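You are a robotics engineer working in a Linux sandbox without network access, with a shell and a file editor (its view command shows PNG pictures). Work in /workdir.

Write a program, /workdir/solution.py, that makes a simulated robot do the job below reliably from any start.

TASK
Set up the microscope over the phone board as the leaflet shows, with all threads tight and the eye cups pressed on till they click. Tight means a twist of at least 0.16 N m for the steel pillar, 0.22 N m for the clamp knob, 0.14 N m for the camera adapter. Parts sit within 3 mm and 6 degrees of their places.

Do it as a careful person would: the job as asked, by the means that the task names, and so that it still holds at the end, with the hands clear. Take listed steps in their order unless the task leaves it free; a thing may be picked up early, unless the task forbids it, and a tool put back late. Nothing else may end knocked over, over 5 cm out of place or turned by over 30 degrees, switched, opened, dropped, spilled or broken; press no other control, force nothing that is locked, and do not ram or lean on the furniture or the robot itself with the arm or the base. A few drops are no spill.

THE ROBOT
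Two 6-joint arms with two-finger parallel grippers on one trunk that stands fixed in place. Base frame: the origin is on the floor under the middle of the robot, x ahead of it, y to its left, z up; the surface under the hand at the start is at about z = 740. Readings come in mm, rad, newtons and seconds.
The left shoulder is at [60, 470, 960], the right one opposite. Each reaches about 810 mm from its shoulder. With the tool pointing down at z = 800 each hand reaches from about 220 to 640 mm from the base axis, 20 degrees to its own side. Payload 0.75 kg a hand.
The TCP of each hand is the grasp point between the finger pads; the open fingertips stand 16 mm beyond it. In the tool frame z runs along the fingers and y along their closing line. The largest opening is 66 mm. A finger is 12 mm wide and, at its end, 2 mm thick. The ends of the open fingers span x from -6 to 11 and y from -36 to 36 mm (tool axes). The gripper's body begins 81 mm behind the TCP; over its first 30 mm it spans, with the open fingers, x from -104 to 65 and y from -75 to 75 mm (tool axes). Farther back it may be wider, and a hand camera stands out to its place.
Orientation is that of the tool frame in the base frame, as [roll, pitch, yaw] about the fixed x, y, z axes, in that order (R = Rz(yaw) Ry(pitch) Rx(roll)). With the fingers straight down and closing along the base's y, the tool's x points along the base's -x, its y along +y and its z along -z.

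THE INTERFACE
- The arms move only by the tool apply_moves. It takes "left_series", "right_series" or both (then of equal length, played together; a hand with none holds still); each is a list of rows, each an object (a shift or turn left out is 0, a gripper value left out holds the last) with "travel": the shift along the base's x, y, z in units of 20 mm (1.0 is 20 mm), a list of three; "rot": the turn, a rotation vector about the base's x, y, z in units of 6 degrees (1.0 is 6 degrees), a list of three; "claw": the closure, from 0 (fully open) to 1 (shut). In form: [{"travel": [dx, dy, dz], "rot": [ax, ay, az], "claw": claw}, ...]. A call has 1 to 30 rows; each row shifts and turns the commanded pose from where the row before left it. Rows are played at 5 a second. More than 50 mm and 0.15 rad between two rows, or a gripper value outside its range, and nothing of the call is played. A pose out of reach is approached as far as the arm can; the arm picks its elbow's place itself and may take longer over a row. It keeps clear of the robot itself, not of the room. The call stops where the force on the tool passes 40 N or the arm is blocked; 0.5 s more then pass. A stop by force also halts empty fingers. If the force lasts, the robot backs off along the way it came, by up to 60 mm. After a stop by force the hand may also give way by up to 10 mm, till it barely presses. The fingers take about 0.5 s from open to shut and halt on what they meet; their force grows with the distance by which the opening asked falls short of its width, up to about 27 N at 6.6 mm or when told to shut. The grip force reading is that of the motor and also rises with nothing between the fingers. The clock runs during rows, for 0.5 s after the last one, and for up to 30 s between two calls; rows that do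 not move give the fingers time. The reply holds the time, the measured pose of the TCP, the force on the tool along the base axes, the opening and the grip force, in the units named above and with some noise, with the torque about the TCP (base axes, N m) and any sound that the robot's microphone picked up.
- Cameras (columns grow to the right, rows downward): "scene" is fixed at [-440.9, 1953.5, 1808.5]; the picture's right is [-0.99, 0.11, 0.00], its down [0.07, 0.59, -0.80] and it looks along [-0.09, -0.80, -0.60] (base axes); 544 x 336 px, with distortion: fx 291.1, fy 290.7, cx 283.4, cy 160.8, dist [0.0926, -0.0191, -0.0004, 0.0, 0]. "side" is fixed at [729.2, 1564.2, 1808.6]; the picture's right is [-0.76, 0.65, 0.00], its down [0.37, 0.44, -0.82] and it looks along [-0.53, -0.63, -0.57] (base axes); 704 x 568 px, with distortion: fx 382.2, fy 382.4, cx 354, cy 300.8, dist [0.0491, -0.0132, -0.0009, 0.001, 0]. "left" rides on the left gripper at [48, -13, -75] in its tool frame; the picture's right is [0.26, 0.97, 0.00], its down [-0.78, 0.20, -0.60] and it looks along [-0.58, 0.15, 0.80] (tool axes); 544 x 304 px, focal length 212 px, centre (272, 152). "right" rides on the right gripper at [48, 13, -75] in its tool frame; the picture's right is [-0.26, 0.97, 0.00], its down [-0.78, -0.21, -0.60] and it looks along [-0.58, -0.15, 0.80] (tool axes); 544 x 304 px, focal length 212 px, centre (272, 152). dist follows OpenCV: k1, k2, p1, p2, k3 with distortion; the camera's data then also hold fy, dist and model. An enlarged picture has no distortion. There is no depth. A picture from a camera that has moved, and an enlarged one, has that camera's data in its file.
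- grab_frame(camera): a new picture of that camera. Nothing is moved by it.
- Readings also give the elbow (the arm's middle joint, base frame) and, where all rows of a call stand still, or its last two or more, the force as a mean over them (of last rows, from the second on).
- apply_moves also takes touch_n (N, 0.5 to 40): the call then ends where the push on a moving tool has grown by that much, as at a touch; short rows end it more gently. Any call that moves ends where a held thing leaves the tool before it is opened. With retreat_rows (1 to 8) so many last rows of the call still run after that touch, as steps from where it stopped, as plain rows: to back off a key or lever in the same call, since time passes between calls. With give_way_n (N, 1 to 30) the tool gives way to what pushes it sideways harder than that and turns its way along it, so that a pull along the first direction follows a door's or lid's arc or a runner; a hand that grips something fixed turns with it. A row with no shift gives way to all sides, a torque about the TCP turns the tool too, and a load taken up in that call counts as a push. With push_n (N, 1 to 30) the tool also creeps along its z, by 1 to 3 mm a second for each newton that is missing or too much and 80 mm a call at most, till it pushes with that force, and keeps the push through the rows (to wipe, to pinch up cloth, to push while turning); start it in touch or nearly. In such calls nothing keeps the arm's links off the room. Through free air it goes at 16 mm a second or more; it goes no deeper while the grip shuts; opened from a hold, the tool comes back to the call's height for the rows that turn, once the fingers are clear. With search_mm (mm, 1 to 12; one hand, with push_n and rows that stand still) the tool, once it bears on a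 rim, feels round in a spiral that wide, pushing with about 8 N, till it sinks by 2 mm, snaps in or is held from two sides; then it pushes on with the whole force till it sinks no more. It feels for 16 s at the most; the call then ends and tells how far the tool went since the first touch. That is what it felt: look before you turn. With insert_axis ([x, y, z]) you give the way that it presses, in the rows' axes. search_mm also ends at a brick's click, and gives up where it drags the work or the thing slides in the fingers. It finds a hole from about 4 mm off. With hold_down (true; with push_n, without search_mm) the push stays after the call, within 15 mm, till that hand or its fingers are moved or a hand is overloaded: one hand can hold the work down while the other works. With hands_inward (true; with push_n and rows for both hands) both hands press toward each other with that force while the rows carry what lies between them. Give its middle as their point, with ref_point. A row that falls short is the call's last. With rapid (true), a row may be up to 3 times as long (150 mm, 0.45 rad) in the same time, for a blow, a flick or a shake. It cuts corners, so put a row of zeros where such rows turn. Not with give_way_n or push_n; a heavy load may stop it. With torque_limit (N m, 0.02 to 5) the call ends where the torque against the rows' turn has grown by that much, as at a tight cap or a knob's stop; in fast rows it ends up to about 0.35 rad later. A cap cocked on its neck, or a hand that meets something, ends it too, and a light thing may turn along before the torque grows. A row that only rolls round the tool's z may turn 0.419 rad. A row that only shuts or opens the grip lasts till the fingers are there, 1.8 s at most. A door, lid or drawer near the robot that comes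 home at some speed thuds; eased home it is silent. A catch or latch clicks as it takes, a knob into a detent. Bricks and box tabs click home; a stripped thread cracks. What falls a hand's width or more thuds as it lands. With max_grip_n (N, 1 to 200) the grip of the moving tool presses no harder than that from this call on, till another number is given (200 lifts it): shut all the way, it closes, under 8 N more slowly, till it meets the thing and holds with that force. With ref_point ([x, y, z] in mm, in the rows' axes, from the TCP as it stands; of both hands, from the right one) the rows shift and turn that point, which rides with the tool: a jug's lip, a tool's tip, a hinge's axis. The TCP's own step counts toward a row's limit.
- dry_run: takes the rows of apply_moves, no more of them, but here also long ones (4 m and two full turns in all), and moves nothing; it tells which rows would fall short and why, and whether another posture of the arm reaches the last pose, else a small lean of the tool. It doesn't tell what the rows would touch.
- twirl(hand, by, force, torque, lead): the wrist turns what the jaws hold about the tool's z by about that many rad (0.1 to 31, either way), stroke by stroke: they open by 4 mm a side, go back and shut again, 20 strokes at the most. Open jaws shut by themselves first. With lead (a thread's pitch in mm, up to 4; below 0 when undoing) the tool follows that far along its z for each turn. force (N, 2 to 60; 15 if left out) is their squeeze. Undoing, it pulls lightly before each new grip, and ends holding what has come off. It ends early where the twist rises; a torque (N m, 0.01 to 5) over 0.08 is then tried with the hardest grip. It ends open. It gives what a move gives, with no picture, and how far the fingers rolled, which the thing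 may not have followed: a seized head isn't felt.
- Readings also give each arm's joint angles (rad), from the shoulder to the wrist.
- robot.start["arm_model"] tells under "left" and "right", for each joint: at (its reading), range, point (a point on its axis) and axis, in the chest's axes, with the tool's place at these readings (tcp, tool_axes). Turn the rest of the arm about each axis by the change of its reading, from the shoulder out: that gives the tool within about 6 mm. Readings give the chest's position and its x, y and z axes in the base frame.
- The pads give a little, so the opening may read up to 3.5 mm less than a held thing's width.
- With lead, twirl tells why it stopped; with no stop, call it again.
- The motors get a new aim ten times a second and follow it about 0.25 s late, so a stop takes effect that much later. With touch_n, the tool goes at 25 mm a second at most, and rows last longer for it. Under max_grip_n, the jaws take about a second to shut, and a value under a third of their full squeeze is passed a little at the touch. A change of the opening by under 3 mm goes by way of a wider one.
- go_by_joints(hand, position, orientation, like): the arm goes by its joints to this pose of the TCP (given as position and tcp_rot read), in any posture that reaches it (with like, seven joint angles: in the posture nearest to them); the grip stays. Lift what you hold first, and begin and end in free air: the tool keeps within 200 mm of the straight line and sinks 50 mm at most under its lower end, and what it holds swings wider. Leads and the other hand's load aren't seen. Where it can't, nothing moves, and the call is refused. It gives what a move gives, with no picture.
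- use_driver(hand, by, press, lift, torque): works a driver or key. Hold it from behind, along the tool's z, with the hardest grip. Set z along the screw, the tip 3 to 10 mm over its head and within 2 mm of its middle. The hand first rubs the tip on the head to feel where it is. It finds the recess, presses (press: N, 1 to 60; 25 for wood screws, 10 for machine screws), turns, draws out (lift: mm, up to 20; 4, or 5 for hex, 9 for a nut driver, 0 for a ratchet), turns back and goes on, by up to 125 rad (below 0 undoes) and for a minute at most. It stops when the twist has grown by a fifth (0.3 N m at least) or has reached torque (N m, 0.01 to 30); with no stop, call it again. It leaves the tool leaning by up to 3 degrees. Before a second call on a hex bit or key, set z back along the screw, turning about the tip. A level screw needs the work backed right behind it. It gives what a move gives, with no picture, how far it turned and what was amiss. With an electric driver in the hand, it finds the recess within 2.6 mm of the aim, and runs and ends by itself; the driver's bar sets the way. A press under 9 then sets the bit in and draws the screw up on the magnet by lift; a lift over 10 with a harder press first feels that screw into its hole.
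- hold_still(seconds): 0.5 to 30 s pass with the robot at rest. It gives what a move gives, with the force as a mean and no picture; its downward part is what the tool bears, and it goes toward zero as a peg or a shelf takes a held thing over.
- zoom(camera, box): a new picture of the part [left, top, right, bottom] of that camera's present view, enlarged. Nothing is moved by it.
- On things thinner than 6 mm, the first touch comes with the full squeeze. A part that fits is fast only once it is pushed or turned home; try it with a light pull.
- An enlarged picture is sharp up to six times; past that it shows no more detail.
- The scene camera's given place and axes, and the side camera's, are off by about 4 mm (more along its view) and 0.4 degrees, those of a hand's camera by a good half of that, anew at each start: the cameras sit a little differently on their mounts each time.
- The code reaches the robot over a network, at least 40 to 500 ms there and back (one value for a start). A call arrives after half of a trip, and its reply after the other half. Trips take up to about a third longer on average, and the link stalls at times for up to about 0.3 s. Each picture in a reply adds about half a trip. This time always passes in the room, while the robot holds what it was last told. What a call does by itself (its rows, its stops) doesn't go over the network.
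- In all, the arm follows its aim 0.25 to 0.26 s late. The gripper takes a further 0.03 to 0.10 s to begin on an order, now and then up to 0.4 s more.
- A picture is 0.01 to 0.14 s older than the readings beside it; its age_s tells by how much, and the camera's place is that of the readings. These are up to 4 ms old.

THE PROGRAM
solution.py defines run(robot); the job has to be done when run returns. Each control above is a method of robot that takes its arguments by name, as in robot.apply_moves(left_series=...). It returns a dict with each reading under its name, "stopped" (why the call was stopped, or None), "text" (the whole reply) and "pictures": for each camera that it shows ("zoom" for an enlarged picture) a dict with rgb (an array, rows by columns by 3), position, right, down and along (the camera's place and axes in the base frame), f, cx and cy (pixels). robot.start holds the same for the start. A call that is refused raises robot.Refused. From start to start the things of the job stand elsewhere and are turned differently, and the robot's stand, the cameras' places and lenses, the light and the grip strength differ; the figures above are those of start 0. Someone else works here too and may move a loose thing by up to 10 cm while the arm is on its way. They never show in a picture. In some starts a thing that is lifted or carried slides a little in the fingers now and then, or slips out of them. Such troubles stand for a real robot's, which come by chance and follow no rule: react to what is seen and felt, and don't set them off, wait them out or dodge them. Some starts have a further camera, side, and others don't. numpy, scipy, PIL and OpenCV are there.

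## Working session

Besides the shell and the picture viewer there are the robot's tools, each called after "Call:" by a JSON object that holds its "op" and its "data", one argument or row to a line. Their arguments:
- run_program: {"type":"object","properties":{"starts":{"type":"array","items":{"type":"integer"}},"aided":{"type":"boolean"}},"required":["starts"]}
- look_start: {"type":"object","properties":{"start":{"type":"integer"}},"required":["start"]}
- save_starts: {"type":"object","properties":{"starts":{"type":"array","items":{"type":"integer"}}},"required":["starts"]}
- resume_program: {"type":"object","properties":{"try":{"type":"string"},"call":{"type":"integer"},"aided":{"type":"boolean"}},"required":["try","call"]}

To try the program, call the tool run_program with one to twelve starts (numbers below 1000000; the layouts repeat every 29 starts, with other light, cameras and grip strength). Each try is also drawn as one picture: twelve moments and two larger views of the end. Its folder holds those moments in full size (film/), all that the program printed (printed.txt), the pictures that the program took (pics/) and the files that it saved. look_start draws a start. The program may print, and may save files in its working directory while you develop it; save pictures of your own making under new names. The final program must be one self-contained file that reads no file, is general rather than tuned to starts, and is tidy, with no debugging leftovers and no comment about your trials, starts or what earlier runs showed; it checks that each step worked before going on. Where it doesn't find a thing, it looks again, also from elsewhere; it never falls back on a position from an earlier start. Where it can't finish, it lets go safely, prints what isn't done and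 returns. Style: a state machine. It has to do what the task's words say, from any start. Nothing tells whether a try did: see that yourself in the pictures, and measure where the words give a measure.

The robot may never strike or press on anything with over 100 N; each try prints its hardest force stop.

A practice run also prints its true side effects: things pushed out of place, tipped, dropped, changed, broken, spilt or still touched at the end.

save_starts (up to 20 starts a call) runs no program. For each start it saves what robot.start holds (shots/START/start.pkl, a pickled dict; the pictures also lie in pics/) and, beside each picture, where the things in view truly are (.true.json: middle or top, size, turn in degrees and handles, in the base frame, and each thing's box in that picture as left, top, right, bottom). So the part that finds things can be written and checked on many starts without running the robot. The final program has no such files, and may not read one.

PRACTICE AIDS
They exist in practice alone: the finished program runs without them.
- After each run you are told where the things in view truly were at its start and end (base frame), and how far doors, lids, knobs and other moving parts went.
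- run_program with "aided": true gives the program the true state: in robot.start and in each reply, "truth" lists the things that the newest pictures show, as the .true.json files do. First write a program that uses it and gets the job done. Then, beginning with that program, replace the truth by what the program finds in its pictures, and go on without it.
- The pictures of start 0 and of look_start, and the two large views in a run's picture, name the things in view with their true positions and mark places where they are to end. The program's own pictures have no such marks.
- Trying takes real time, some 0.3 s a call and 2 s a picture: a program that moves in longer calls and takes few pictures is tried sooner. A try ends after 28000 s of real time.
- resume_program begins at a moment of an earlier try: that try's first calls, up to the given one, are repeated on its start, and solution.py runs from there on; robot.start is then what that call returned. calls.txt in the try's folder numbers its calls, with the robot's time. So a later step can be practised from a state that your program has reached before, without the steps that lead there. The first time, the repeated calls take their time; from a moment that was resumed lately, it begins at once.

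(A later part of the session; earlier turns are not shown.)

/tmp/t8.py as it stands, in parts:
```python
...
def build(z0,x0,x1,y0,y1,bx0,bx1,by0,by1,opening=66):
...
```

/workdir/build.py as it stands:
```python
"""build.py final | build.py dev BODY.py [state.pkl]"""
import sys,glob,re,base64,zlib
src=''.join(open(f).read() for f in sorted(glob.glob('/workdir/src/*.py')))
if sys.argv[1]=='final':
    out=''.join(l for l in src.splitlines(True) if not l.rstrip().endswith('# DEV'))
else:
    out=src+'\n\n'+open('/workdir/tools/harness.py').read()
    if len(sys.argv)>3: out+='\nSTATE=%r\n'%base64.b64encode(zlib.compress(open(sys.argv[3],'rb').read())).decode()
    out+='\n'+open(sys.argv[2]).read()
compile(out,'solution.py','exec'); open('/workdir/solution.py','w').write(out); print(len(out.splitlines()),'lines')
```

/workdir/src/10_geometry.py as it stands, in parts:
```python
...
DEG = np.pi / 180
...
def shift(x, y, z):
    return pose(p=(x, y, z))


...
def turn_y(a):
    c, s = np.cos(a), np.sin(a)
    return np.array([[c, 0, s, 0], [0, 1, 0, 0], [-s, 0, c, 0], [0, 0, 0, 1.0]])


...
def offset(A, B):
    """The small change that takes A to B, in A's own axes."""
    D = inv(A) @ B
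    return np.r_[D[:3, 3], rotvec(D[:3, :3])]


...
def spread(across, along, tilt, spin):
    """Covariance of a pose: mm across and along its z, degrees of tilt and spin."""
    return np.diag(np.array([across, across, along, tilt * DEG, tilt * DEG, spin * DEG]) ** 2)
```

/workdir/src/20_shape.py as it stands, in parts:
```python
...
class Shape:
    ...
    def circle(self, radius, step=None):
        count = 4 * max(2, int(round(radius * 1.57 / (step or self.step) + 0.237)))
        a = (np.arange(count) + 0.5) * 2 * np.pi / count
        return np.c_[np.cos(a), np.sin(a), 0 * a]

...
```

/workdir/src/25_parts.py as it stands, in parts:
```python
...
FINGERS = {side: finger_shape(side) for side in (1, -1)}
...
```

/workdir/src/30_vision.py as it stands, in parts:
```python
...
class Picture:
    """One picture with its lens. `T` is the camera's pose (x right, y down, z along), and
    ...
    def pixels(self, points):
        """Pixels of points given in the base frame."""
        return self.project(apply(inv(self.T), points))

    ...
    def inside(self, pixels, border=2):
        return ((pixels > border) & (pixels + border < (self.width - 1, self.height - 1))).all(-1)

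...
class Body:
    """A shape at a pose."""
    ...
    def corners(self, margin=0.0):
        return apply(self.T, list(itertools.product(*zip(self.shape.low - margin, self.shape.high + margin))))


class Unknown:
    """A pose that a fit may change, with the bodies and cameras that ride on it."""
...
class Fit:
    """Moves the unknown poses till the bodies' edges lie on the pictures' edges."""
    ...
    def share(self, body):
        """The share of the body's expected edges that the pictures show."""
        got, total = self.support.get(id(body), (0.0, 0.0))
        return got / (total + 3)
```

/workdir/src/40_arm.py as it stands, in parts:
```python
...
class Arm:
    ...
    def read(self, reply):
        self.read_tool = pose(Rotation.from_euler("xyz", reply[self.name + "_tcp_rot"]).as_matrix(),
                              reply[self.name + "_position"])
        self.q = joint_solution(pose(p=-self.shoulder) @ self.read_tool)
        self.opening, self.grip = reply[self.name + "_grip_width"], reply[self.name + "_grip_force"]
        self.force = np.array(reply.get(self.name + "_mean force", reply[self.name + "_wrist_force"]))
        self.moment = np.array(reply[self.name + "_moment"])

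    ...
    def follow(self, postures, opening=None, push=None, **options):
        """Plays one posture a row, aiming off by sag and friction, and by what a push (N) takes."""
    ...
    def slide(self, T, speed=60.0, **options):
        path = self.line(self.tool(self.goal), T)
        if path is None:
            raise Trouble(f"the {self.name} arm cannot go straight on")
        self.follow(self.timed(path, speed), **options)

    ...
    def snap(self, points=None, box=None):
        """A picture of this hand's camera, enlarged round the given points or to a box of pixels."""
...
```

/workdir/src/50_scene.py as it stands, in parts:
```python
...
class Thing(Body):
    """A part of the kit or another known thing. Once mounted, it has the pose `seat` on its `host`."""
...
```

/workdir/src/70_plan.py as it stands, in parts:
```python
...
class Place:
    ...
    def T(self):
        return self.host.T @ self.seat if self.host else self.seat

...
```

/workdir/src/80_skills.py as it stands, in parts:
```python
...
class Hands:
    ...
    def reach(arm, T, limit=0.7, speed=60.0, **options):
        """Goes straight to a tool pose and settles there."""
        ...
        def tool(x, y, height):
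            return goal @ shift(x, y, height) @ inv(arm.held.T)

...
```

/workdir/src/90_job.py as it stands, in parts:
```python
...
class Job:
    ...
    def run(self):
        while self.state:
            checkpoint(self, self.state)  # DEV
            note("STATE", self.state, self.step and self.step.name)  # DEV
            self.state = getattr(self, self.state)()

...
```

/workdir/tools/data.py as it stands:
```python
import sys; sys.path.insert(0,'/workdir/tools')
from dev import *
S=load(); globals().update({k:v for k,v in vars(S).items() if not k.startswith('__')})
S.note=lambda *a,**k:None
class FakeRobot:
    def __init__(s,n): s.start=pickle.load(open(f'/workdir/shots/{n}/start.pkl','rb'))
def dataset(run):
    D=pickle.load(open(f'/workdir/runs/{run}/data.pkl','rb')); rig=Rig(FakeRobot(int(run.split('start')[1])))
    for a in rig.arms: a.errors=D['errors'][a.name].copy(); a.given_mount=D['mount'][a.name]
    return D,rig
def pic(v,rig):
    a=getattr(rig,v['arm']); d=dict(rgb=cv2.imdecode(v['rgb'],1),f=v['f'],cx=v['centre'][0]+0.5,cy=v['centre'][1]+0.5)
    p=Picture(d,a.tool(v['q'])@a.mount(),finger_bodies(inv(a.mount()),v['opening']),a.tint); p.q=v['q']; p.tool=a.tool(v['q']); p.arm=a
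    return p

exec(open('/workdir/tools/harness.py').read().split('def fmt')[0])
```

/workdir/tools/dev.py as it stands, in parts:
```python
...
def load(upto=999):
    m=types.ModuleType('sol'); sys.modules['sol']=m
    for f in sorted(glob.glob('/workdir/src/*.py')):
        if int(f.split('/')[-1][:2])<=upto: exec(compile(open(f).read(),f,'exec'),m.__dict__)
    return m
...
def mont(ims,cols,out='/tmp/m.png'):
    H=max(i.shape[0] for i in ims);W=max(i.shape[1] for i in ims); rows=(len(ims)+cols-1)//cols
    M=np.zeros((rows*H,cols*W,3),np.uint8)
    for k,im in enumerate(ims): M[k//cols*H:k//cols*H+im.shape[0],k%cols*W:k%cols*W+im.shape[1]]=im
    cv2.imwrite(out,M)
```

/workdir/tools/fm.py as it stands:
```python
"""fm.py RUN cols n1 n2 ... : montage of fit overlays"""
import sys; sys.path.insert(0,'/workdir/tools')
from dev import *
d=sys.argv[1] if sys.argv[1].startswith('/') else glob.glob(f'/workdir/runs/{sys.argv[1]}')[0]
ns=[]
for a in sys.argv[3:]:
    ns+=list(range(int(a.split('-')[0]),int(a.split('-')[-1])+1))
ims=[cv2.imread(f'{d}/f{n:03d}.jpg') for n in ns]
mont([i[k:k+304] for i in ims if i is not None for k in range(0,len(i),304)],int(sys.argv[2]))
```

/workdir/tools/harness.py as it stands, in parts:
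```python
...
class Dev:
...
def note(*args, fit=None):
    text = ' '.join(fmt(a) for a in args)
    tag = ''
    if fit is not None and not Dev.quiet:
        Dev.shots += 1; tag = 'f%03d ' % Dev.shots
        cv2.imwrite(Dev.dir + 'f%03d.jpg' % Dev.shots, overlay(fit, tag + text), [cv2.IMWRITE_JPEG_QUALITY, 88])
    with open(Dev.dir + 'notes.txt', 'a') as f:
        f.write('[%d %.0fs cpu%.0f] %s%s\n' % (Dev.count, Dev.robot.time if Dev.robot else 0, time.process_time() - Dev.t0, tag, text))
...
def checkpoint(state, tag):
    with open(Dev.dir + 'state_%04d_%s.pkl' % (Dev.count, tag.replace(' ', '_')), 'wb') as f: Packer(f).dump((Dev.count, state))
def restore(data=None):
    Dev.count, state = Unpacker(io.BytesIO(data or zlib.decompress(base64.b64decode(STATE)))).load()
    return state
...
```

View /tmp/m.png

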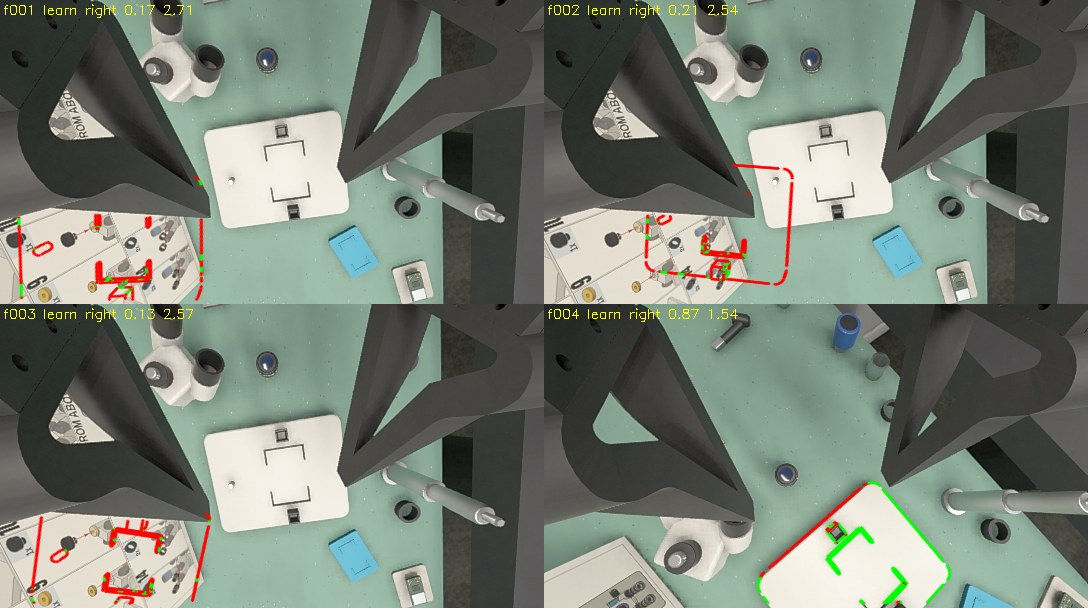

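```bash
cd /workdir && cat > tools/sv.py <<'EOF'
"""survey pictures of a run"""
import sys; sys.path.insert(0,'/workdir/tools')
from data import *
def survey(run):
    out=[]
    for d in pickle.load(open(f'/workdir/runs/{run}/survey.pkl','rb')):
        p=Picture(dict(rgb=cv2.imdecode(d['rgb'],1),f=d['f'],cx=d['centre'][0]+0.5,cy=d['centre'][1]+0.5),d['T'],[Body(s,T,1.0) for s,T in zip(FINGERS.values(),d['blockers'])],d['tint'])
        out.append(p)
    return out
if __name__=='__main__':
    P=survey(sys.argv[1]); ims=[]
    for p in P:
        im=p.rgb[...,::-1].copy()
        if len(sys.argv)>2:
            x=np.array([float(v) for v in sys.argv[2].split(',')]); px=p.pixels(x)
            if not p.inside(px,-30): continue
            cv2.circle(im,tuple(px.astype(int).tolist()),30,(0,0,255),1)
        ims.append(im[::-1,::-1])
    mont(ims,2 if len(ims)<7 else 4)
EOF
python3 tools/sv.py 015_start13 504,-350,757
```

```text
(no output)
```

View /tmp/m.png

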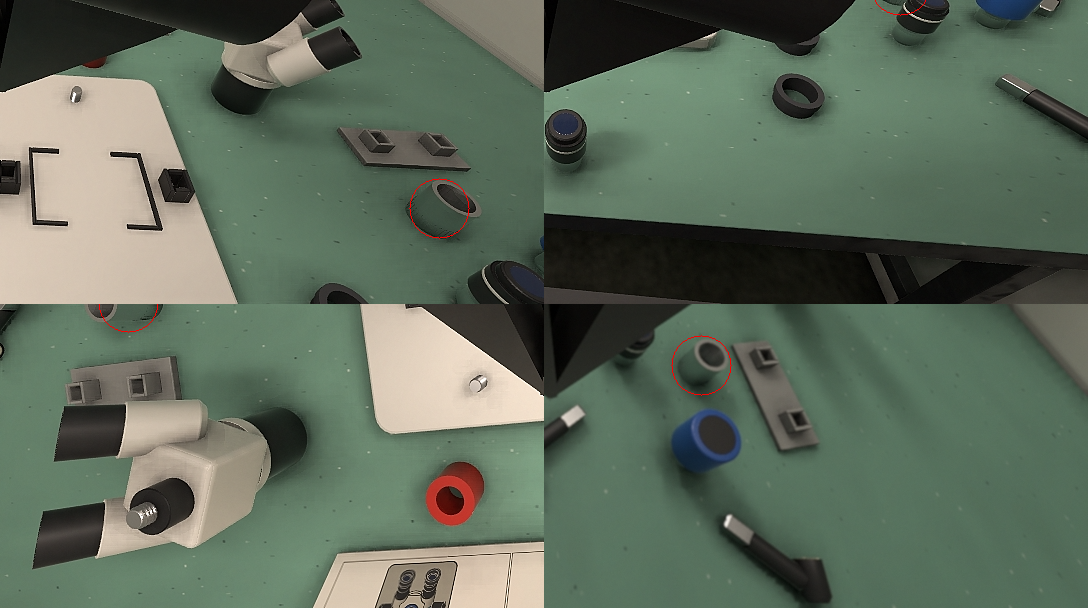

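```bash
cd /workdir && ls runs/015_start0 | grep -v "^f0"; sed -n '1,3p;76,81p' runs/015_start0/calls.txt | cut -c1-200
cat > tools/body_r.py <<'EOF'
STOP_AT = %STOP%
def main(robot):
    job=restore(); job.state=job.state or 'plan'
    Dev.pictures=None
    for a in job.rig.arms:
        if a.name+'_position' in robot.start: a.read(robot.start)
    while job.state:
        checkpoint(job, job.state)
        note("STATE", job.state, job.step and job.step.name)
        if STOP_AT(job): break
        job.state = getattr(job, job.state)()
EOF
cat > tools/res.sh <<'EOF'
#!/bin/bash
# res.sh RUN CALL 'lambda job: ...' [body]
f=$(ls -t /workdir/runs/$1/state_$(printf %04d $2)_*.pkl | head -1)
python3 - "$3" "${4:-/workdir/tools/body_r.py}" <<'PY'
import sys
open('/tmp/body.py','w').write(open(sys.argv[2]).read().replace('%STOP%',sys.argv[1]))
PY
cd /workdir; echo $f; python3 build.py dev /tmp/body.py $f
EOF
chmod +x tools/res.sh; tools/res.sh 015_start0 78 'lambda j: j.state=="screw"'
```

```text
calls.pkl
calls.txt
film
film.png
notes.txt
pics
printed.txt
solution.py
state_0078_plan.pkl
survey.pkl
1 0.9 s go_by_joints
2 1.8 s go_by_joints
3 5.0 s apply_moves
76 154.1 s apply_moves
77 154.2 s zoom
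78 154.4 s zoom
79 184.6 s dry_run
80 184.7 s dry_run
81 184.9 s dry_run
/workdir/runs/015_start0/state_0078_plan.pkl
2155 lines
```

Call:
{"op": "resume_program", "data": {
  "try": "015_start0",
  "call": 78,
  "aided": true
}}

```text
start 0: the program ran to its end; ended at 222 s after 50 calls; force stops 0; side effects: none; picture: runs/016_start0/film.png
truly, at the start (base frame, mm): stage mat middle [319.0, 42.0, 745.0], turned -136.0 degrees; phone board middle [395.0, 301.0, 754.0], turned -53.0 degrees; red collar middle [662.0, 104.0, 752.0], turned -96.0 degrees; focus arm middle [533.0, 160.0, 760.0], turned -79.0 degrees; brass washer middle [339.0, 136.0, 742.0], turned 10.0 degrees; microscope head middle [386.0, -227.0, 804.0], turned 97.0 degrees; eyepiece middle [463.0, -360.0, 765.0], turned -115.0 degrees; eyepiece middle [605.0, -320.0, 765.0], turned -155.0 degrees; blue camera middle [492.0, -520.0, 767.0], turned -161.0 degrees; spot lamp middle [694.0, -357.0, 753.0], turned 54.0 degrees; spot lamp middle [281.0, -260.0, 748.0], turned -39.0 degrees; steel pillar middle [677.0, 208.0, 826.0], turned -98.0 degrees; clamp knob middle [372.0, 195.0, 751.0], turned 15.0 degrees; eye cup middle [573.0, -416.0, 748.0], turned -81.0 degrees; eye cup middle [537.0, -212.0, 748.0], turned -26.0 degrees; camera adapter middle [352.0, -351.0, 757.0], turned 141.0 degrees
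truly, at the end (base frame, mm): stage mat middle [503.0, -65.0, 763.0], turned -90.0 degrees; phone board middle [328.0, 52.0, 742.0], turned -121.0 degrees; red collar middle [662.0, 104.0, 752.0], turned -96.0 degrees; focus arm middle [533.0, 160.0, 760.0], turned -79.0 degrees; brass washer middle [339.0, 136.0, 742.0], turned 10.0 degrees; microscope head middle [386.0, -227.0, 804.0], turned 97.0 degrees; eyepiece middle [463.0, -360.0, 765.0], turned -115.0 degrees; eyepiece middle [605.0, -320.0, 765.0], turned -155.0 degrees; blue camera middle [492.0, -520.0, 767.0], turned -161.0 degrees; spot lamp middle [694.0, -357.0, 753.0], turned 54.0 degrees; spot lamp middle [281.0, -260.0, 748.0], turned -39.0 degrees; steel pillar middle [677.0, 208.0, 826.0], turned -98.0 degrees; clamp knob middle [372.0, 195.0, 751.0], turned 15.0 degrees; eye cup middle [573.0, -416.0, 748.0], turned -81.0 degrees; eye cup middle [537.0, -212.0, 748.0], turned -26.0 degrees; camera adapter middle [352.0, -351.0, 757.0], turned 141.0 degrees
y", line 2140, in run
    try: main(Logged(robot))
         ~~~~^^^^^^^^^^^^^^^
  File "solution.py", line 2155, in main
    job.state = getattr(job, job.state)()
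                ~~~~~~~~~~~~~~~~~~~~~~~^^
  File "solution.py", line 2029, in plan
    self.leg = self.planner.plan(thing, source, self.place_of(step), self.bare)
               ~~~~~~~~~~~~~~~~~^^^^^^^^^^^^^^^^^^^^^^^^^^^^^^^^^^^^^^^^^^^^^^^
  File "solution.py", line 1689, in plan
    raise Trouble(f"no way was found to bring the {thing.name} to its place")
<run_path>.Trouble: no way was found to bring the phone board to its place
```

```bash
cd /workdir && cut -c1-250 runs/016_start0/notes.txt | grep -v "^ "; python3 tools/fm.py 016_start0 3 1-12
```

```text
[78 154s cpu0] STATE plan None
[78 154s cpu0] plan stage mat right tilt 22 hold 5 total 7.41 pick 3.21 put 3.43 stop 0 [505.85 -59.19 758.  ]
[78 154s cpu0] STATE take stage mat
[80 160s cpu0] f001 table stage mat 0.89 [ 0.52  1.8  -1.17  0.01  0.26 -0.23]
[88 169s cpu0] close 54.60 56 27.40
[90 170s cpu1] f002 hand stage mat 0.88 [-0.04 -0.08  0.38 -0.06 -0.03 -0.3 ] open 54.60
[90 170s cpu1] STATE hover stage mat
[92 175s cpu1] f003 hand stage mat 0.88 [ 0.03 -0.1  -0.04 -0.04 -0.03 -0.06] open 54.60
[92 175s cpu1] f004 stand base 0.84 arm [-0.36 -0.34  0.08 -0.05 -0.16 -0.07] play [-0.03 -0.02  0.   -0.01 -0.05 -0.  ]
[92 175s cpu1] STATE put stage mat
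[98 182s cpu1] peck 0 [0. 0.] 0.82 [-0.41  0.67  4.16] [0.08 0.18 0.35] [-2.7 -1.8  3.3] 54.60
[99 183s cpu1] sink -5 [0.17 0.28 0.36] [-4.3 -4.3  6.2] 54.60
[99 183s cpu1] STATE release stage mat
[104 188s cpu1] f005 stand stage mat 0.87 arm [-0.85 -0.47  0.23  0.27 -0.15 -0.45] play [-0.26  0.25  0.07  0.12 -0.02 -0.39]
[104 188s cpu1] TRUTH [('stage mat', [503.0, -65.0, 763.0], -90.0, 0, [758.0, 767.0])]
[104 188s cpu1] STATE plan stage mat
[104 188s cpu2] plan phone board left tilt 0 hold 11 total 18.33 pick 1.50 put 3.01 stop 132 [328.  56. 740.]
[104 188s cpu2] STATE take phone board
[108 197s cpu2] f006 table phone board 0.92 [-0.24  0.08  0.54  0.07  0.04  0.62]
[116 206s cpu2] close 24.60 26 26.80
[118 208s cpu2] f007 hand phone board 0.88 [ 0.15 -2.2   0.04  0.13  0.34 -0.19] open 24.60
[118 208s cpu2] STATE hover phone board
[120 212s cpu2] f008 hand phone board 0.92 [ 0.   -0.02  0.15  0.35 -0.02  0.19] open 24.60
[120 212s cpu2] STATE put phone board
[123 216s cpu2] STATE release phone board
[128 222s cpu3] f009 table phone board 0.94 [-1.12  2.67 -0.5   0.38  0.02 -0.05]
[128 222s cpu3] STATE plan phone board
[128 222s cpu3] Traceback (most recent call last):   File "solution.py", line 2140, in run     try: main(Logged(robot))          ~~~~^^^^^^^^^^^^^^^   File "solution.py", line 2155, in main     job.state = getattr(job, job.state)()                 ~~[ WARN:0@0.013] global loadsave.cpp:275 findDecoder imread_('/workdir/runs/016_start0/f010.jpg'): can't open/read file: check file path/integrity
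[ WARN:0@0.013] global loadsave.cpp:275 findDecoder imread_('/workdir/runs/016_start0/f011.jpg'): can't open/read file: check file path/integrity
[ WARN:0@0.013] global loadsave.cpp:275 findDecoder imread_('/workdir/runs/016_start0/f012.jpg'): can't open/read file: check file path/integrity
```

View /tmp/m.png

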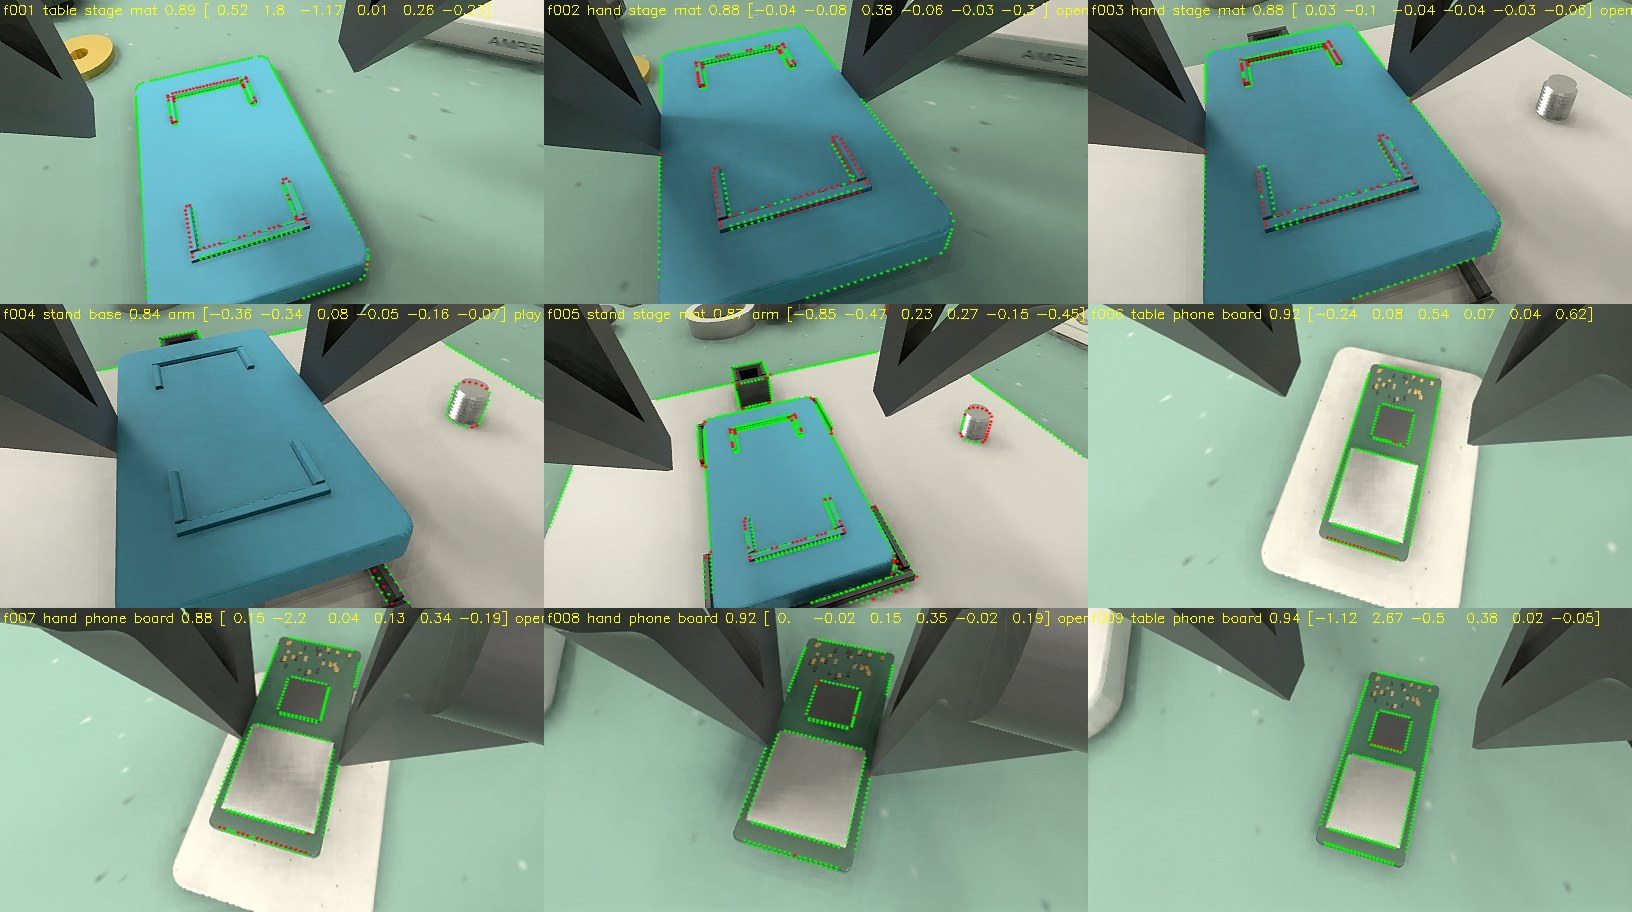

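```bash
cd /workdir && cat > tools/calls.py <<'EOF'
"""calls.py RUN first last [arm]: readings of the logged calls"""
import sys; sys.path.insert(0,'/workdir/tools')
from data import *
def calls(run):
    out=[]
    with open(f'/workdir/runs/{run}/calls.pkl','rb') as f:
        while True:
            try: out.append(pickle.load(f))
            except EOFError: return out
if __name__=='__main__':
    C=calls(sys.argv[1]); import re
    first=int(re.match(r'\[(\d+)',open(f'/workdir/runs/{sys.argv[1]}/notes.txt').readline()).group(1))
    arm=sys.argv[4]
    for k,(n,kw,r) in enumerate(C):
        k+=first
        if int(sys.argv[2])<=k<=int(sys.argv[3]):
            if isinstance(r,str): print(k,n,r[:100]); continue
            if arm+'_position' in r:
                print(k,n[:5],len(kw.get(arm+'_series',[])),'%.1f'%r['time_s'],np.array(r[arm+'_position']),(np.array(r[arm+'_joint angles'])[[0,1,3,4,5,6]]*1000).astype(int),np.array(r[arm+'_wrist_force']),np.array(r[arm+'_moment']),r[arm+'_grip_width'],r[arm+'_grip_force'],r['stopped'] or '')
            else: print(k,n,[(p.get('age_s'),np.array(p['position'])) for p in r['pictures'].values()])
EOF
python3 tools/calls.py 016_start0 106 128 left
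```

```text
106 go_by 0 194.3 [ 299.1  430.  1076. ] [ 164 -374 1895    3 1635  162] [ 0.4 -0.9 -0.5] [0.01 0.   0.03] 0.0 18.8 
107 apply 12 197.4 [397.8 296.8 810. ] [ 487  361 1984  -37  778 -531] [-0.6 -0.2  1.7] [0.02 0.04 0.1 ] 43.6 0.1 
108 zoom [(0.042, array([361.7, 332.1, 884.4]))]
109 apply 4 199.2 [397.7 295.1 788.9] [ 494  412 1993  -44  716 -518] [1.  0.3 0.8] [ 0.    0.07 -0.02] 43.6 0.0 
110 apply 5 200.8 [395.6 294.6 765.9] [ 494  471 1998  -37  660 -518] [-0.4  0.2  1.6] [0.02 0.03 0.02] 43.6 0.0 
111 apply 1 201.6 [396.9 294.9 764.9] [ 494  473 1998  -44  653 -522] [ 2.5 -1.  -1.4] [-0.01  0.1   0.02] 43.6 0.0 
112 apply 1 202.5 [397.1 294.1 768.7] [ 492  464 1998  -37  658 -522] [ 2.4 -0.8 -2.7] [ 0.03  0.06 -0.02] 43.6 0.1 
113 apply 1 203.3 [397.3 295.3 765.7] [ 487  471 1998  -31  653 -532] [-1.5  1.   0.8] [0.   0.01 0.03] 43.6 0.0 
114 apply 1 204.1 [397.8 296.  765.6] [ 489  471 1998  -38  653 -525] [ 1.7 -0.2 -2.8] [ 0.    0.05 -0.04] 43.6 0.1 
115 apply 1 205.2 [397.6 294.8 766.1] [ 492  471 1998  -45  653 -522] [ 1.9 -0.4 -3.2] [0.03 0.03 0.  ] 27.9 0.0 
116 apply 2 206.4 [397.  294.  766.4] [ 492  471 1998  -37  654 -525] [-0.8  0.2 -1.2] [-0.02 -0.04  0.03] 24.6 26.8 
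117 apply 5 208.0 [398.2 294.2 792.9] [ 494  403 1991  -40  723 -520] [ 0.  -0.7 -3.2] [ 0.   -0.05  0.  ] 24.6 27.0 
118 zoom [(0.032, array([361.6, 329.9, 867.3]))]
119 apply 17 212.5 [326.7  42.7 772.6] [ 1026   747  1417   -45   941 -1168] [ 1.1 -0.7  0.9] [-0.03 -0.06  0.06] 24.6 27.8 
120 zoom [(0.033, array([342.5,  90.8, 847.9]))]
121 apply 2 213.8 [326.2  43.  759.6] [ 1028   771  1419   -44   918 -1171] [-0.6 -0.5  2. ] [0.06 0.   0.01] 24.6 27.1 
122 apply 1 214.7 [324.   43.2 758.5] [ 1026   771  1422   -33   915 -1187] [ 1.  -1.4  0.2] [0.06 0.01 0.02] 24.6 26.4 
123 apply 5 216.3 [324.4  42.6 754.1] [ 1026   780  1424   -31   901 -1187] [ 0.  -0.7  6.2] [0.14 0.06 0.04] 24.6 27.2 
124 apply 1 217.2 [324.3  42.7 754.3] [ 1025   778  1428   -24   897 -1194] [ 1.9 -5.2 -1.8] [0.02 0.   0.05] 24.6 27.1 
125 apply 1 218.5 [324.9  43.  755.3] [ 1025   775  1429   -28   897 -1194] [ 2.9 -5.4 -2. ] [ 0.01  0.03 -0.02] 31.0 0.0 
126 apply 1 219.6 [324.6  43.4 754.9] [ 1025   773  1435   -28   890 -1194] [ 1.6 -1.8 -2.4] [-0.01 -0.05  0.01] 43.6 0.1 
127 apply 7 221.6 [324.3  44.3 799.1] [ 1025   689  1426   -26   988 -1197] [-0.1  0.  -2.3] [-0.05 -0.06 -0.02] 43.6 0.0 
128 zoom [(0.044, array([341.5,  92.8, 874. ]))]
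```

```bash
cd /workdir && cat > tools/body_x1.py <<'EOF'
def main(robot):
    job=restore()
    for a in job.rig.arms:
        if a.name+'_position' in robot.start: a.read(robot.start)
    arm=job.rig.left; th=job.step.thing; T0=th.T.copy(); H=arm.tool()@shift(0,0,45)
    def look(tag):
        th.T=T0; p=arm.snap(th.corners(14)); seen=Thing(th.name,T0)
        fit=Fit([p],[seen],[Unknown(T0,spread(3,3,2,3),[seen])]); fit.run()
        note(tag,fit.share(seen),offset(T0,seen.T)*np.r_[1,1,1,57,57,57],(p.q*1000).astype(int))
    for tilt in (0,20,-20):
        G=H@shift(0,0,10)@turn_y(tilt*DEG)@shift(0,0,-10)
        for x,y,z in ((0,0,-45),(0,0,-25),(0,0,-8),(0,0,-25),(0,0,-45),(15,0,-45),(0,0,-45),(-15,0,-45),(0,0,-45),(0,15,-45),(0,0,-45),(0,-15,-45),(0,0,-45)):
            arm.slide(G@shift(x,y,z),50); look((tilt,x,y,z))
EOF
tools/res.sh 016_start0 128 '' tools/body_x1.py
```

```text
/workdir/runs/016_start0/state_0128_plan.pkl
2157 lines
```

Call:
{"op": "resume_program", "data": {
  "try": "016_start0",
  "call": 128
}}

```text
start 0: the program ran to its end; ended at 292 s after 78 calls; force stops 0; side effects: none; picture: runs/017_start0/film.png
truly, at the start (base frame, mm): stage mat middle [319.0, 42.0, 745.0], turned -136.0 degrees; phone board middle [395.0, 301.0, 754.0], turned -53.0 degrees; red collar middle [662.0, 104.0, 752.0], turned -96.0 degrees; focus arm middle [533.0, 160.0, 760.0], turned -79.0 degrees; brass washer middle [339.0, 136.0, 742.0], turned 10.0 degrees; microscope head middle [386.0, -227.0, 804.0], turned 97.0 degrees; eyepiece middle [463.0, -360.0, 765.0], turned -115.0 degrees; eyepiece middle [605.0, -320.0, 765.0], turned -155.0 degrees; blue camera middle [492.0, -520.0, 767.0], turned -161.0 degrees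; spot lamp middle [694.0, -357.0, 753.0], turned 54.0 degrees; spot lamp middle [281.0, -260.0, 748.0], turned -39.0 degrees; steel pillar middle [677.0, 208.0, 826.0], turned -98.0 degrees; clamp knob middle [372.0, 195.0, 751.0], turned 15.0 degrees; eye cup middle [573.0, -416.0, 748.0], turned -81.0 degrees; eye cup middle [537.0, -212.0, 748.0], turned -26.0 degrees; camera adapter middle [352.0, -351.0, 757.0], turned 141.0 degrees
truly, at the end (base frame, mm): stage mat middle [503.0, -65.0, 763.0], turned -90.0 degrees; phone board middle [328.0, 52.0, 742.0], turned -121.0 degrees; red collar middle [662.0, 104.0, 752.0], turned -96.0 degrees; focus arm middle [533.0, 160.0, 760.0], turned -79.0 degrees; brass washer middle [339.0, 136.0, 742.0], turned 10.0 degrees; microscope head middle [386.0, -227.0, 804.0], turned 97.0 degrees; eyepiece middle [463.0, -360.0, 765.0], turned -115.0 degrees; eyepiece middle [605.0, -320.0, 765.0], turned -155.0 degrees; blue camera middle [492.0, -520.0, 767.0], turned -161.0 degrees; spot lamp middle [694.0, -357.0, 753.0], turned 54.0 degrees; spot lamp middle [281.0, -260.0, 748.0], turned -39.0 degrees; steel pillar middle [677.0, 208.0, 826.0], turned -98.0 degrees; clamp knob middle [372.0, 195.0, 751.0], turned 15.0 degrees; eye cup middle [573.0, -416.0, 748.0], turned -81.0 degrees; eye cup middle [537.0, -212.0, 748.0], turned -26.0 degrees; camera adapter middle [352.0, -351.0, 757.0], turned 141.0 degrees
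```

```bash
cd /workdir && cut -c1-250 runs/017_start0/notes.txt
```

```text
[130 223s cpu0] (0, 0, 0, -45) 0.94 [ 0.13 -0.18 -0.    0.68  0.02  0.06] [-1020   673  1448    27   969  1197]
[132 225s cpu1] (0, 0, 0, -25) 0.94 [-0.09  0.02  0.31  0.85  0.07  0.04] [-1019   713  1449    20   934  1203]
[134 226s cpu1] (0, 0, 0, -8) 0.93 [-0.14  0.22  0.29  0.8   0.06  0.  ] [-1019   751  1449    20   903  1204]
[136 228s cpu1] (0, 0, 0, -25) 0.94 [-0.09  0.2   0.47  0.83 -0.08  0.04] [-1019   716  1451    24   937  1203]
[138 230s cpu1] (0, 0, 0, -45) 0.95 [-0.02  0.05  0.46  0.96 -0.01  0.07] [-1019   677  1444    22   981  1205]
[140 232s cpu1] (0, 15, 0, -45) 0.95 [0.1  0.   0.36 0.75 0.04 0.08] [-993  660 1479   19  957 1231]
[142 234s cpu2] (0, 0, 0, -45) 0.95 [ 0.04 -0.09  0.03  0.73 -0.11  0.08] [-1020   674  1452    23   969  1201]
[144 236s cpu2] (0, -15, 0, -45) 0.95 [ 0.11 -0.06 -0.25 -0.14 -0.08 -0.04] [-1047   695  1408    25   994  1173]
[146 238s cpu2] (0, 0, 0, -45) 0.95 [-0.1   0.03 -0.12  0.68 -0.74  0.03] [-1020   676  1447    25   967  1201]
[148 239s cpu2] (0, 0, 15, -45) 0.95 [-0.02  0.15  0.33  1.03 -0.48  0.16] [-1004   713  1375    20  1009  1215]
[150 241s cpu2] (0, 0, 0, -45) 0.95 [ 0.02 -0.11  0.29  0.83 -0.6   0.04] [-1020   678  1441    26   978  1205]
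[152 242s cpu3] (0, 0, -15, -45) 0.95 [ 0.06 -0.01  0.33  0.94 -0.76 -0.06] [-1029   642  1514    21   939  1199]
[154 244s cpu3] (0, 0, 0, -45) 0.95 [ 0.07  0.07  0.19  0.85 -0.1   0.05] [-1019   674  1452    22   967  1200]
[156 246s cpu3] (20, 0, 0, -45) 0.90 [-0.51 -0.1   1.76 -1.14 -0.03 -0.07] [-1167   841  1172   320  1297   952]
[158 248s cpu3] (20, 0, 0, -25) 0.92 [-0.38 -0.17  1.07 -0.01 -1.42 -0.01] [-1159   862  1197   327  1243   943]
[160 250s cpu4] (20, 0, 0, -8) 0.92 [-0.25 -0.01  1.05  0.1  -0.97 -0.06] [-1147   884  1214   334  1202   937]
[162 251s cpu4] (20, 0, 0, -25) 0.91 [-0.22 -0.01  1.42 -0.1  -0.31 -0.08] [-1157   867  1198   331  1247   937]
[164 253s cpu4] (20, 0, 0, -45) 0.91 [-0.23 -0.28  1.82 -1.17 -0.24 -0.18] [-1170   846  1170   325  1297   937]
[166 255s cpu4] (20, 15, 0, -45) 0.93 [-0.36 -0.16  1.23  0.14 -0.09 -0.09] [-1145   808  1221   325  1275   957]
[168 257s cpu4] (20, 0, 0, -45) 0.91 [-0.26 -0.05  1.53 -1.02 -1.13 -0.05] [-1164   841  1172   317  1293   952]
[170 259s cpu4] (20, -15, 0, -45) 0.92 [-0.68  0.06 -0.79 -0.65  1.62 -0.24] [-1187   879  1115   311  1318   936]
[172 261s cpu5] (20, 0, 0, -45) 0.90 [-0.61 -0.36  1.66 -1.38  0.24 -0.04] [-1169   843  1168   320  1294   942]
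[174 262s cpu5] (20, 0, 15, -45) 0.90 [-0.24 -0.18  1.06 -1.48 -0.1   0.43] [-1149   882  1089   322  1330   972]
[176 264s cpu5] (20, 0, 0, -45) 0.91 [-0.22 -0.16  1.55 -1.07 -0.91  0.01] [-1165   842  1170   322  1293   954]
[178 265s cpu5] (20, 0, -15, -45) 0.91 [-0.2  -0.11  1.54 -1.42 -0.6  -0.51] [-1183   803  1252   322  1258   923]
[180 266s cpu5] (20, 0, 0, -45) 0.91 [-0.39 -0.22  1.62 -0.88 -0.17 -0.14] [-1167   840  1176   324  1292   941]
[182 269s cpu6] (-20, 0, 0, -45) 0.88 [ 0.05  0.26  0.37  0.29  0.27 -0.07] [-851  623 1617 -438  807 1679]
[184 271s cpu6] (-20, 0, 0, -25) 0.87 [ 0.23  0.32 -0.01  0.19  0.46 -0.13] [-862  671 1612 -465  774 1700]
[186 273s cpu6] (-20, 0, 0, -8) 0.84 [ 0.12  0.47  0.07  0.25  0.14 -0.2 ] [-875  709 1600 -476  747 1704]
[188 275s cpu6] (-20, 0, 0, -25) 0.87 [-0.06  0.42  0.17  0.28  0.23 -0.11] [-864  670 1608 -465  774 1703]
[190 277s cpu7] (-20, 0, 0, -45) 0.89 [ 0.23  0.36  0.25  0.39  0.39 -0.05] [-851  628 1612 -440  812 1688]
[192 279s cpu7] (-20, 15, 0, -45) 0.87 [ 0.26  0.29  0.14  0.14  0.38 -0.09] [-821  627 1639 -450  797 1723]
[194 280s cpu7] (-20, 0, 0, -45) 0.89 [ 0.41  0.23  0.11  0.32  0.26 -0.09] [-850  626 1617 -440  814 1685]
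[196 282s cpu7] (-20, -15, 0, -45) 0.87 [ 0.3   0.6   0.22  0.59  0.34 -0.01] [-877  624 1601 -430  821 1647]
[198 284s cpu7] (-20, 0, 0, -45) 0.89 [ 0.28  0.62  0.18  0.36  0.4  -0.07] [-847  624 1619 -449  808 1691]
[200 286s cpu8] (-20, 0, 15, -45) 0.90 [ 0.11  0.68  0.16  0.41  0.16 -0.05] [-841  661 1549 -427  845 1681]
[202 288s cpu8] (-20, 0, 0, -45) 0.89 [ 0.33  0.48  0.39  0.32  0.34 -0.1 ] [-849  624 1616 -437  812 1680]
[204 290s cpu8] (-20, 0, -15, -45) 0.88 [ 0.07  0.58  0.11  0.38  0.08 -0.21] [-859  587 1688 -453  775 1692]
[206 292s cpu8] (-20, 0, 0, -45) 0.89 [ 0.32  0.74  0.14  0.29  0.33 -0.08] [-847  624 1623 -450  812 1698]
```

```bash
cd /workdir && cat > tools/body_x1.py <<'EOF'
def main(robot):
    job=restore()
    for a in job.rig.arms:
        if a.name+'_position' in robot.start: a.read(robot.start)
    arm=job.rig.left; th=job.step.thing; T0=th.T.copy(); H=T0@job.leg.hold.T@shift(0,0,-0.5)
    def look(tag):
        th.T=T0; p=arm.snap(box=[136,40,408,192]); seen=Thing(th.name,T0 if tag!='up' else shift(0,0,10)@T0)
        fit=Fit([p],[seen],[Unknown(T0,spread(3,3,2,3),[seen])]); fit.run()
        note(tag,fit.share(seen),offset(T0,seen.T)*np.r_[1,1,1,57,57,57],'tool',offset(H,p.tool)*np.r_[1,1,1,57,57,57],arm.opening,fit=fit)
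    arm.slide(H@shift(0,0,-20),50); look('far')
    job.hands.reach(arm,H,0.8,40); look('open')
    arm.follow([arm.goal],opening=28); look('near')
    arm.follow([arm.goal]*2,opening=0); look('shut')
    arm.slide(shift(0,0,10)@H,40); look('up')
    arm.slide(H,20); look('down')
    arm.follow([arm.goal],opening=31); look('loose')
    arm.follow([arm.goal],opening=44); look('open')
    arm.slide(H@shift(0,0,-20),50); look('far')
EOF
tools/res.sh 016_start0 128 '' tools/body_x1.py
```

```text
/workdir/runs/016_start0/state_0128_plan.pkl
2162 lines
```

Call:
{"op": "resume_program", "data": {
  "try": "016_start0",
  "call": 128
}}

```text
start 0: the program ran to its end; ended at 239 s after 20 calls; force stops 0; side effects: none; picture: runs/018_start0/film.png
truly, at the start (base frame, mm): stage mat middle [319.0, 42.0, 745.0], turned -136.0 degrees; phone board middle [395.0, 301.0, 754.0], turned -53.0 degrees; red collar middle [662.0, 104.0, 752.0], turned -96.0 degrees; focus arm middle [533.0, 160.0, 760.0], turned -79.0 degrees; brass washer middle [339.0, 136.0, 742.0], turned 10.0 degrees; microscope head middle [386.0, -227.0, 804.0], turned 97.0 degrees; eyepiece middle [463.0, -360.0, 765.0], turned -115.0 degrees; eyepiece middle [605.0, -320.0, 765.0], turned -155.0 degrees; blue camera middle [492.0, -520.0, 767.0], turned -161.0 degrees; spot lamp middle [694.0, -357.0, 753.0], turned 54.0 degrees; spot lamp middle [281.0, -260.0, 748.0], turned -39.0 degrees; steel pillar middle [677.0, 208.0, 826.0], turned -98.0 degrees; clamp knob middle [372.0, 195.0, 751.0], turned 15.0 degrees; eye cup middle [573.0, -416.0, 748.0], turned -81.0 degrees; eye cup middle [537.0, -212.0, 748.0], turned -26.0 degrees; camera adapter middle [352.0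, -351.0, 757.0], turned 141.0 degrees
truly, at the end (base frame, mm): stage mat middle [503.0, -65.0, 763.0], turned -90.0 degrees; phone board middle [328.0, 50.0, 742.0], turned -121.0 degrees; red collar middle [662.0, 104.0, 752.0], turned -96.0 degrees; focus arm middle [533.0, 160.0, 760.0], turned -79.0 degrees; brass washer middle [339.0, 136.0, 742.0], turned 10.0 degrees; microscope head middle [386.0, -227.0, 804.0], turned 97.0 degrees; eyepiece middle [463.0, -360.0, 765.0], turned -115.0 degrees; eyepiece middle [605.0, -320.0, 765.0], turned -155.0 degrees; blue camera middle [492.0, -520.0, 767.0], turned -161.0 degrees; spot lamp middle [694.0, -357.0, 753.0], turned 54.0 degrees; spot lamp middle [281.0, -260.0, 748.0], turned -39.0 degrees; steel pillar middle [677.0, 208.0, 826.0], turned -98.0 degrees; clamp knob middle [372.0, 195.0, 751.0], turned 15.0 degrees; eye cup middle [573.0, -416.0, 748.0], turned -81.0 degrees; eye cup middle [537.0, -212.0, 748.0], turned -26.0 degrees; camera adapter middle [352.0, -351.0, 757.0], turned 141.0 degrees
```

```bash
cd /workdir && cut -c1-250 runs/018_start0/notes.txt; python3 tools/fm.py 018_start0 3 1-9
```

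```text
[130 223s cpu0] f001 far 0.96 [ 0.16 -0.29  0.16  0.52 -0.87  0.01] tool [  2.41   0.08 -21.97  -0.71  -0.39   0.47] 43.70
[134 227s cpu1] f002 open 0.90 [ 0.1   0.23  0.49  0.73 -0.04  0.03] tool [ 2.2   0.2  -0.2  -0.44 -0.06 -0.11] 43.70
[136 229s cpu1] f003 near 0.87 [-0.16  0.09  0.38  0.71  0.21  0.08] tool [ 1.96  0.05 -0.11 -0.55  0.06 -0.15] 27.80
[138 230s cpu1] f004 shut 0.89 [-0.64  0.14  0.64  0.62  0.14  0.19] tool [ 1.95 -0.82 -0.29 -0.29  0.07 -0.2 ] 24.70
[140 232s cpu1] f005 up 0.90 [-1.47  0.27  9.9   0.58 -0.11  0.19] tool [ 2.2  -1.62 -9.79 -0.05  0.22 -0.21] 24.70
[142 234s cpu1] f006 down 0.89 [ 0.82 -1.5   2.39  0.31 -0.21  0.24] tool [ 0.42  0.54 -2.07 -0.66 -0.24 -0.25] 24.70
[144 235s cpu2] f007 loose 0.90 [ 0.8  -1.55  0.61  0.69 -0.08  0.16] tool [ 0.05  0.48 -2.03 -0.63 -0.31 -0.3 ] 30.90
[146 237s cpu2] f008 open 0.90 [ 0.84 -1.33  0.37  0.67 -0.16  0.11] tool [-0.13  0.4  -1.7  -0.58 -0.4  -0.13] 44.10
[148 239s cpu2] f009 far 0.95 [ 0.77 -1.44  0.21  0.7   0.06  0.17] tool [  1.59  -1.51 -19.52  -0.11   0.12  -0.  ] 44.10
```

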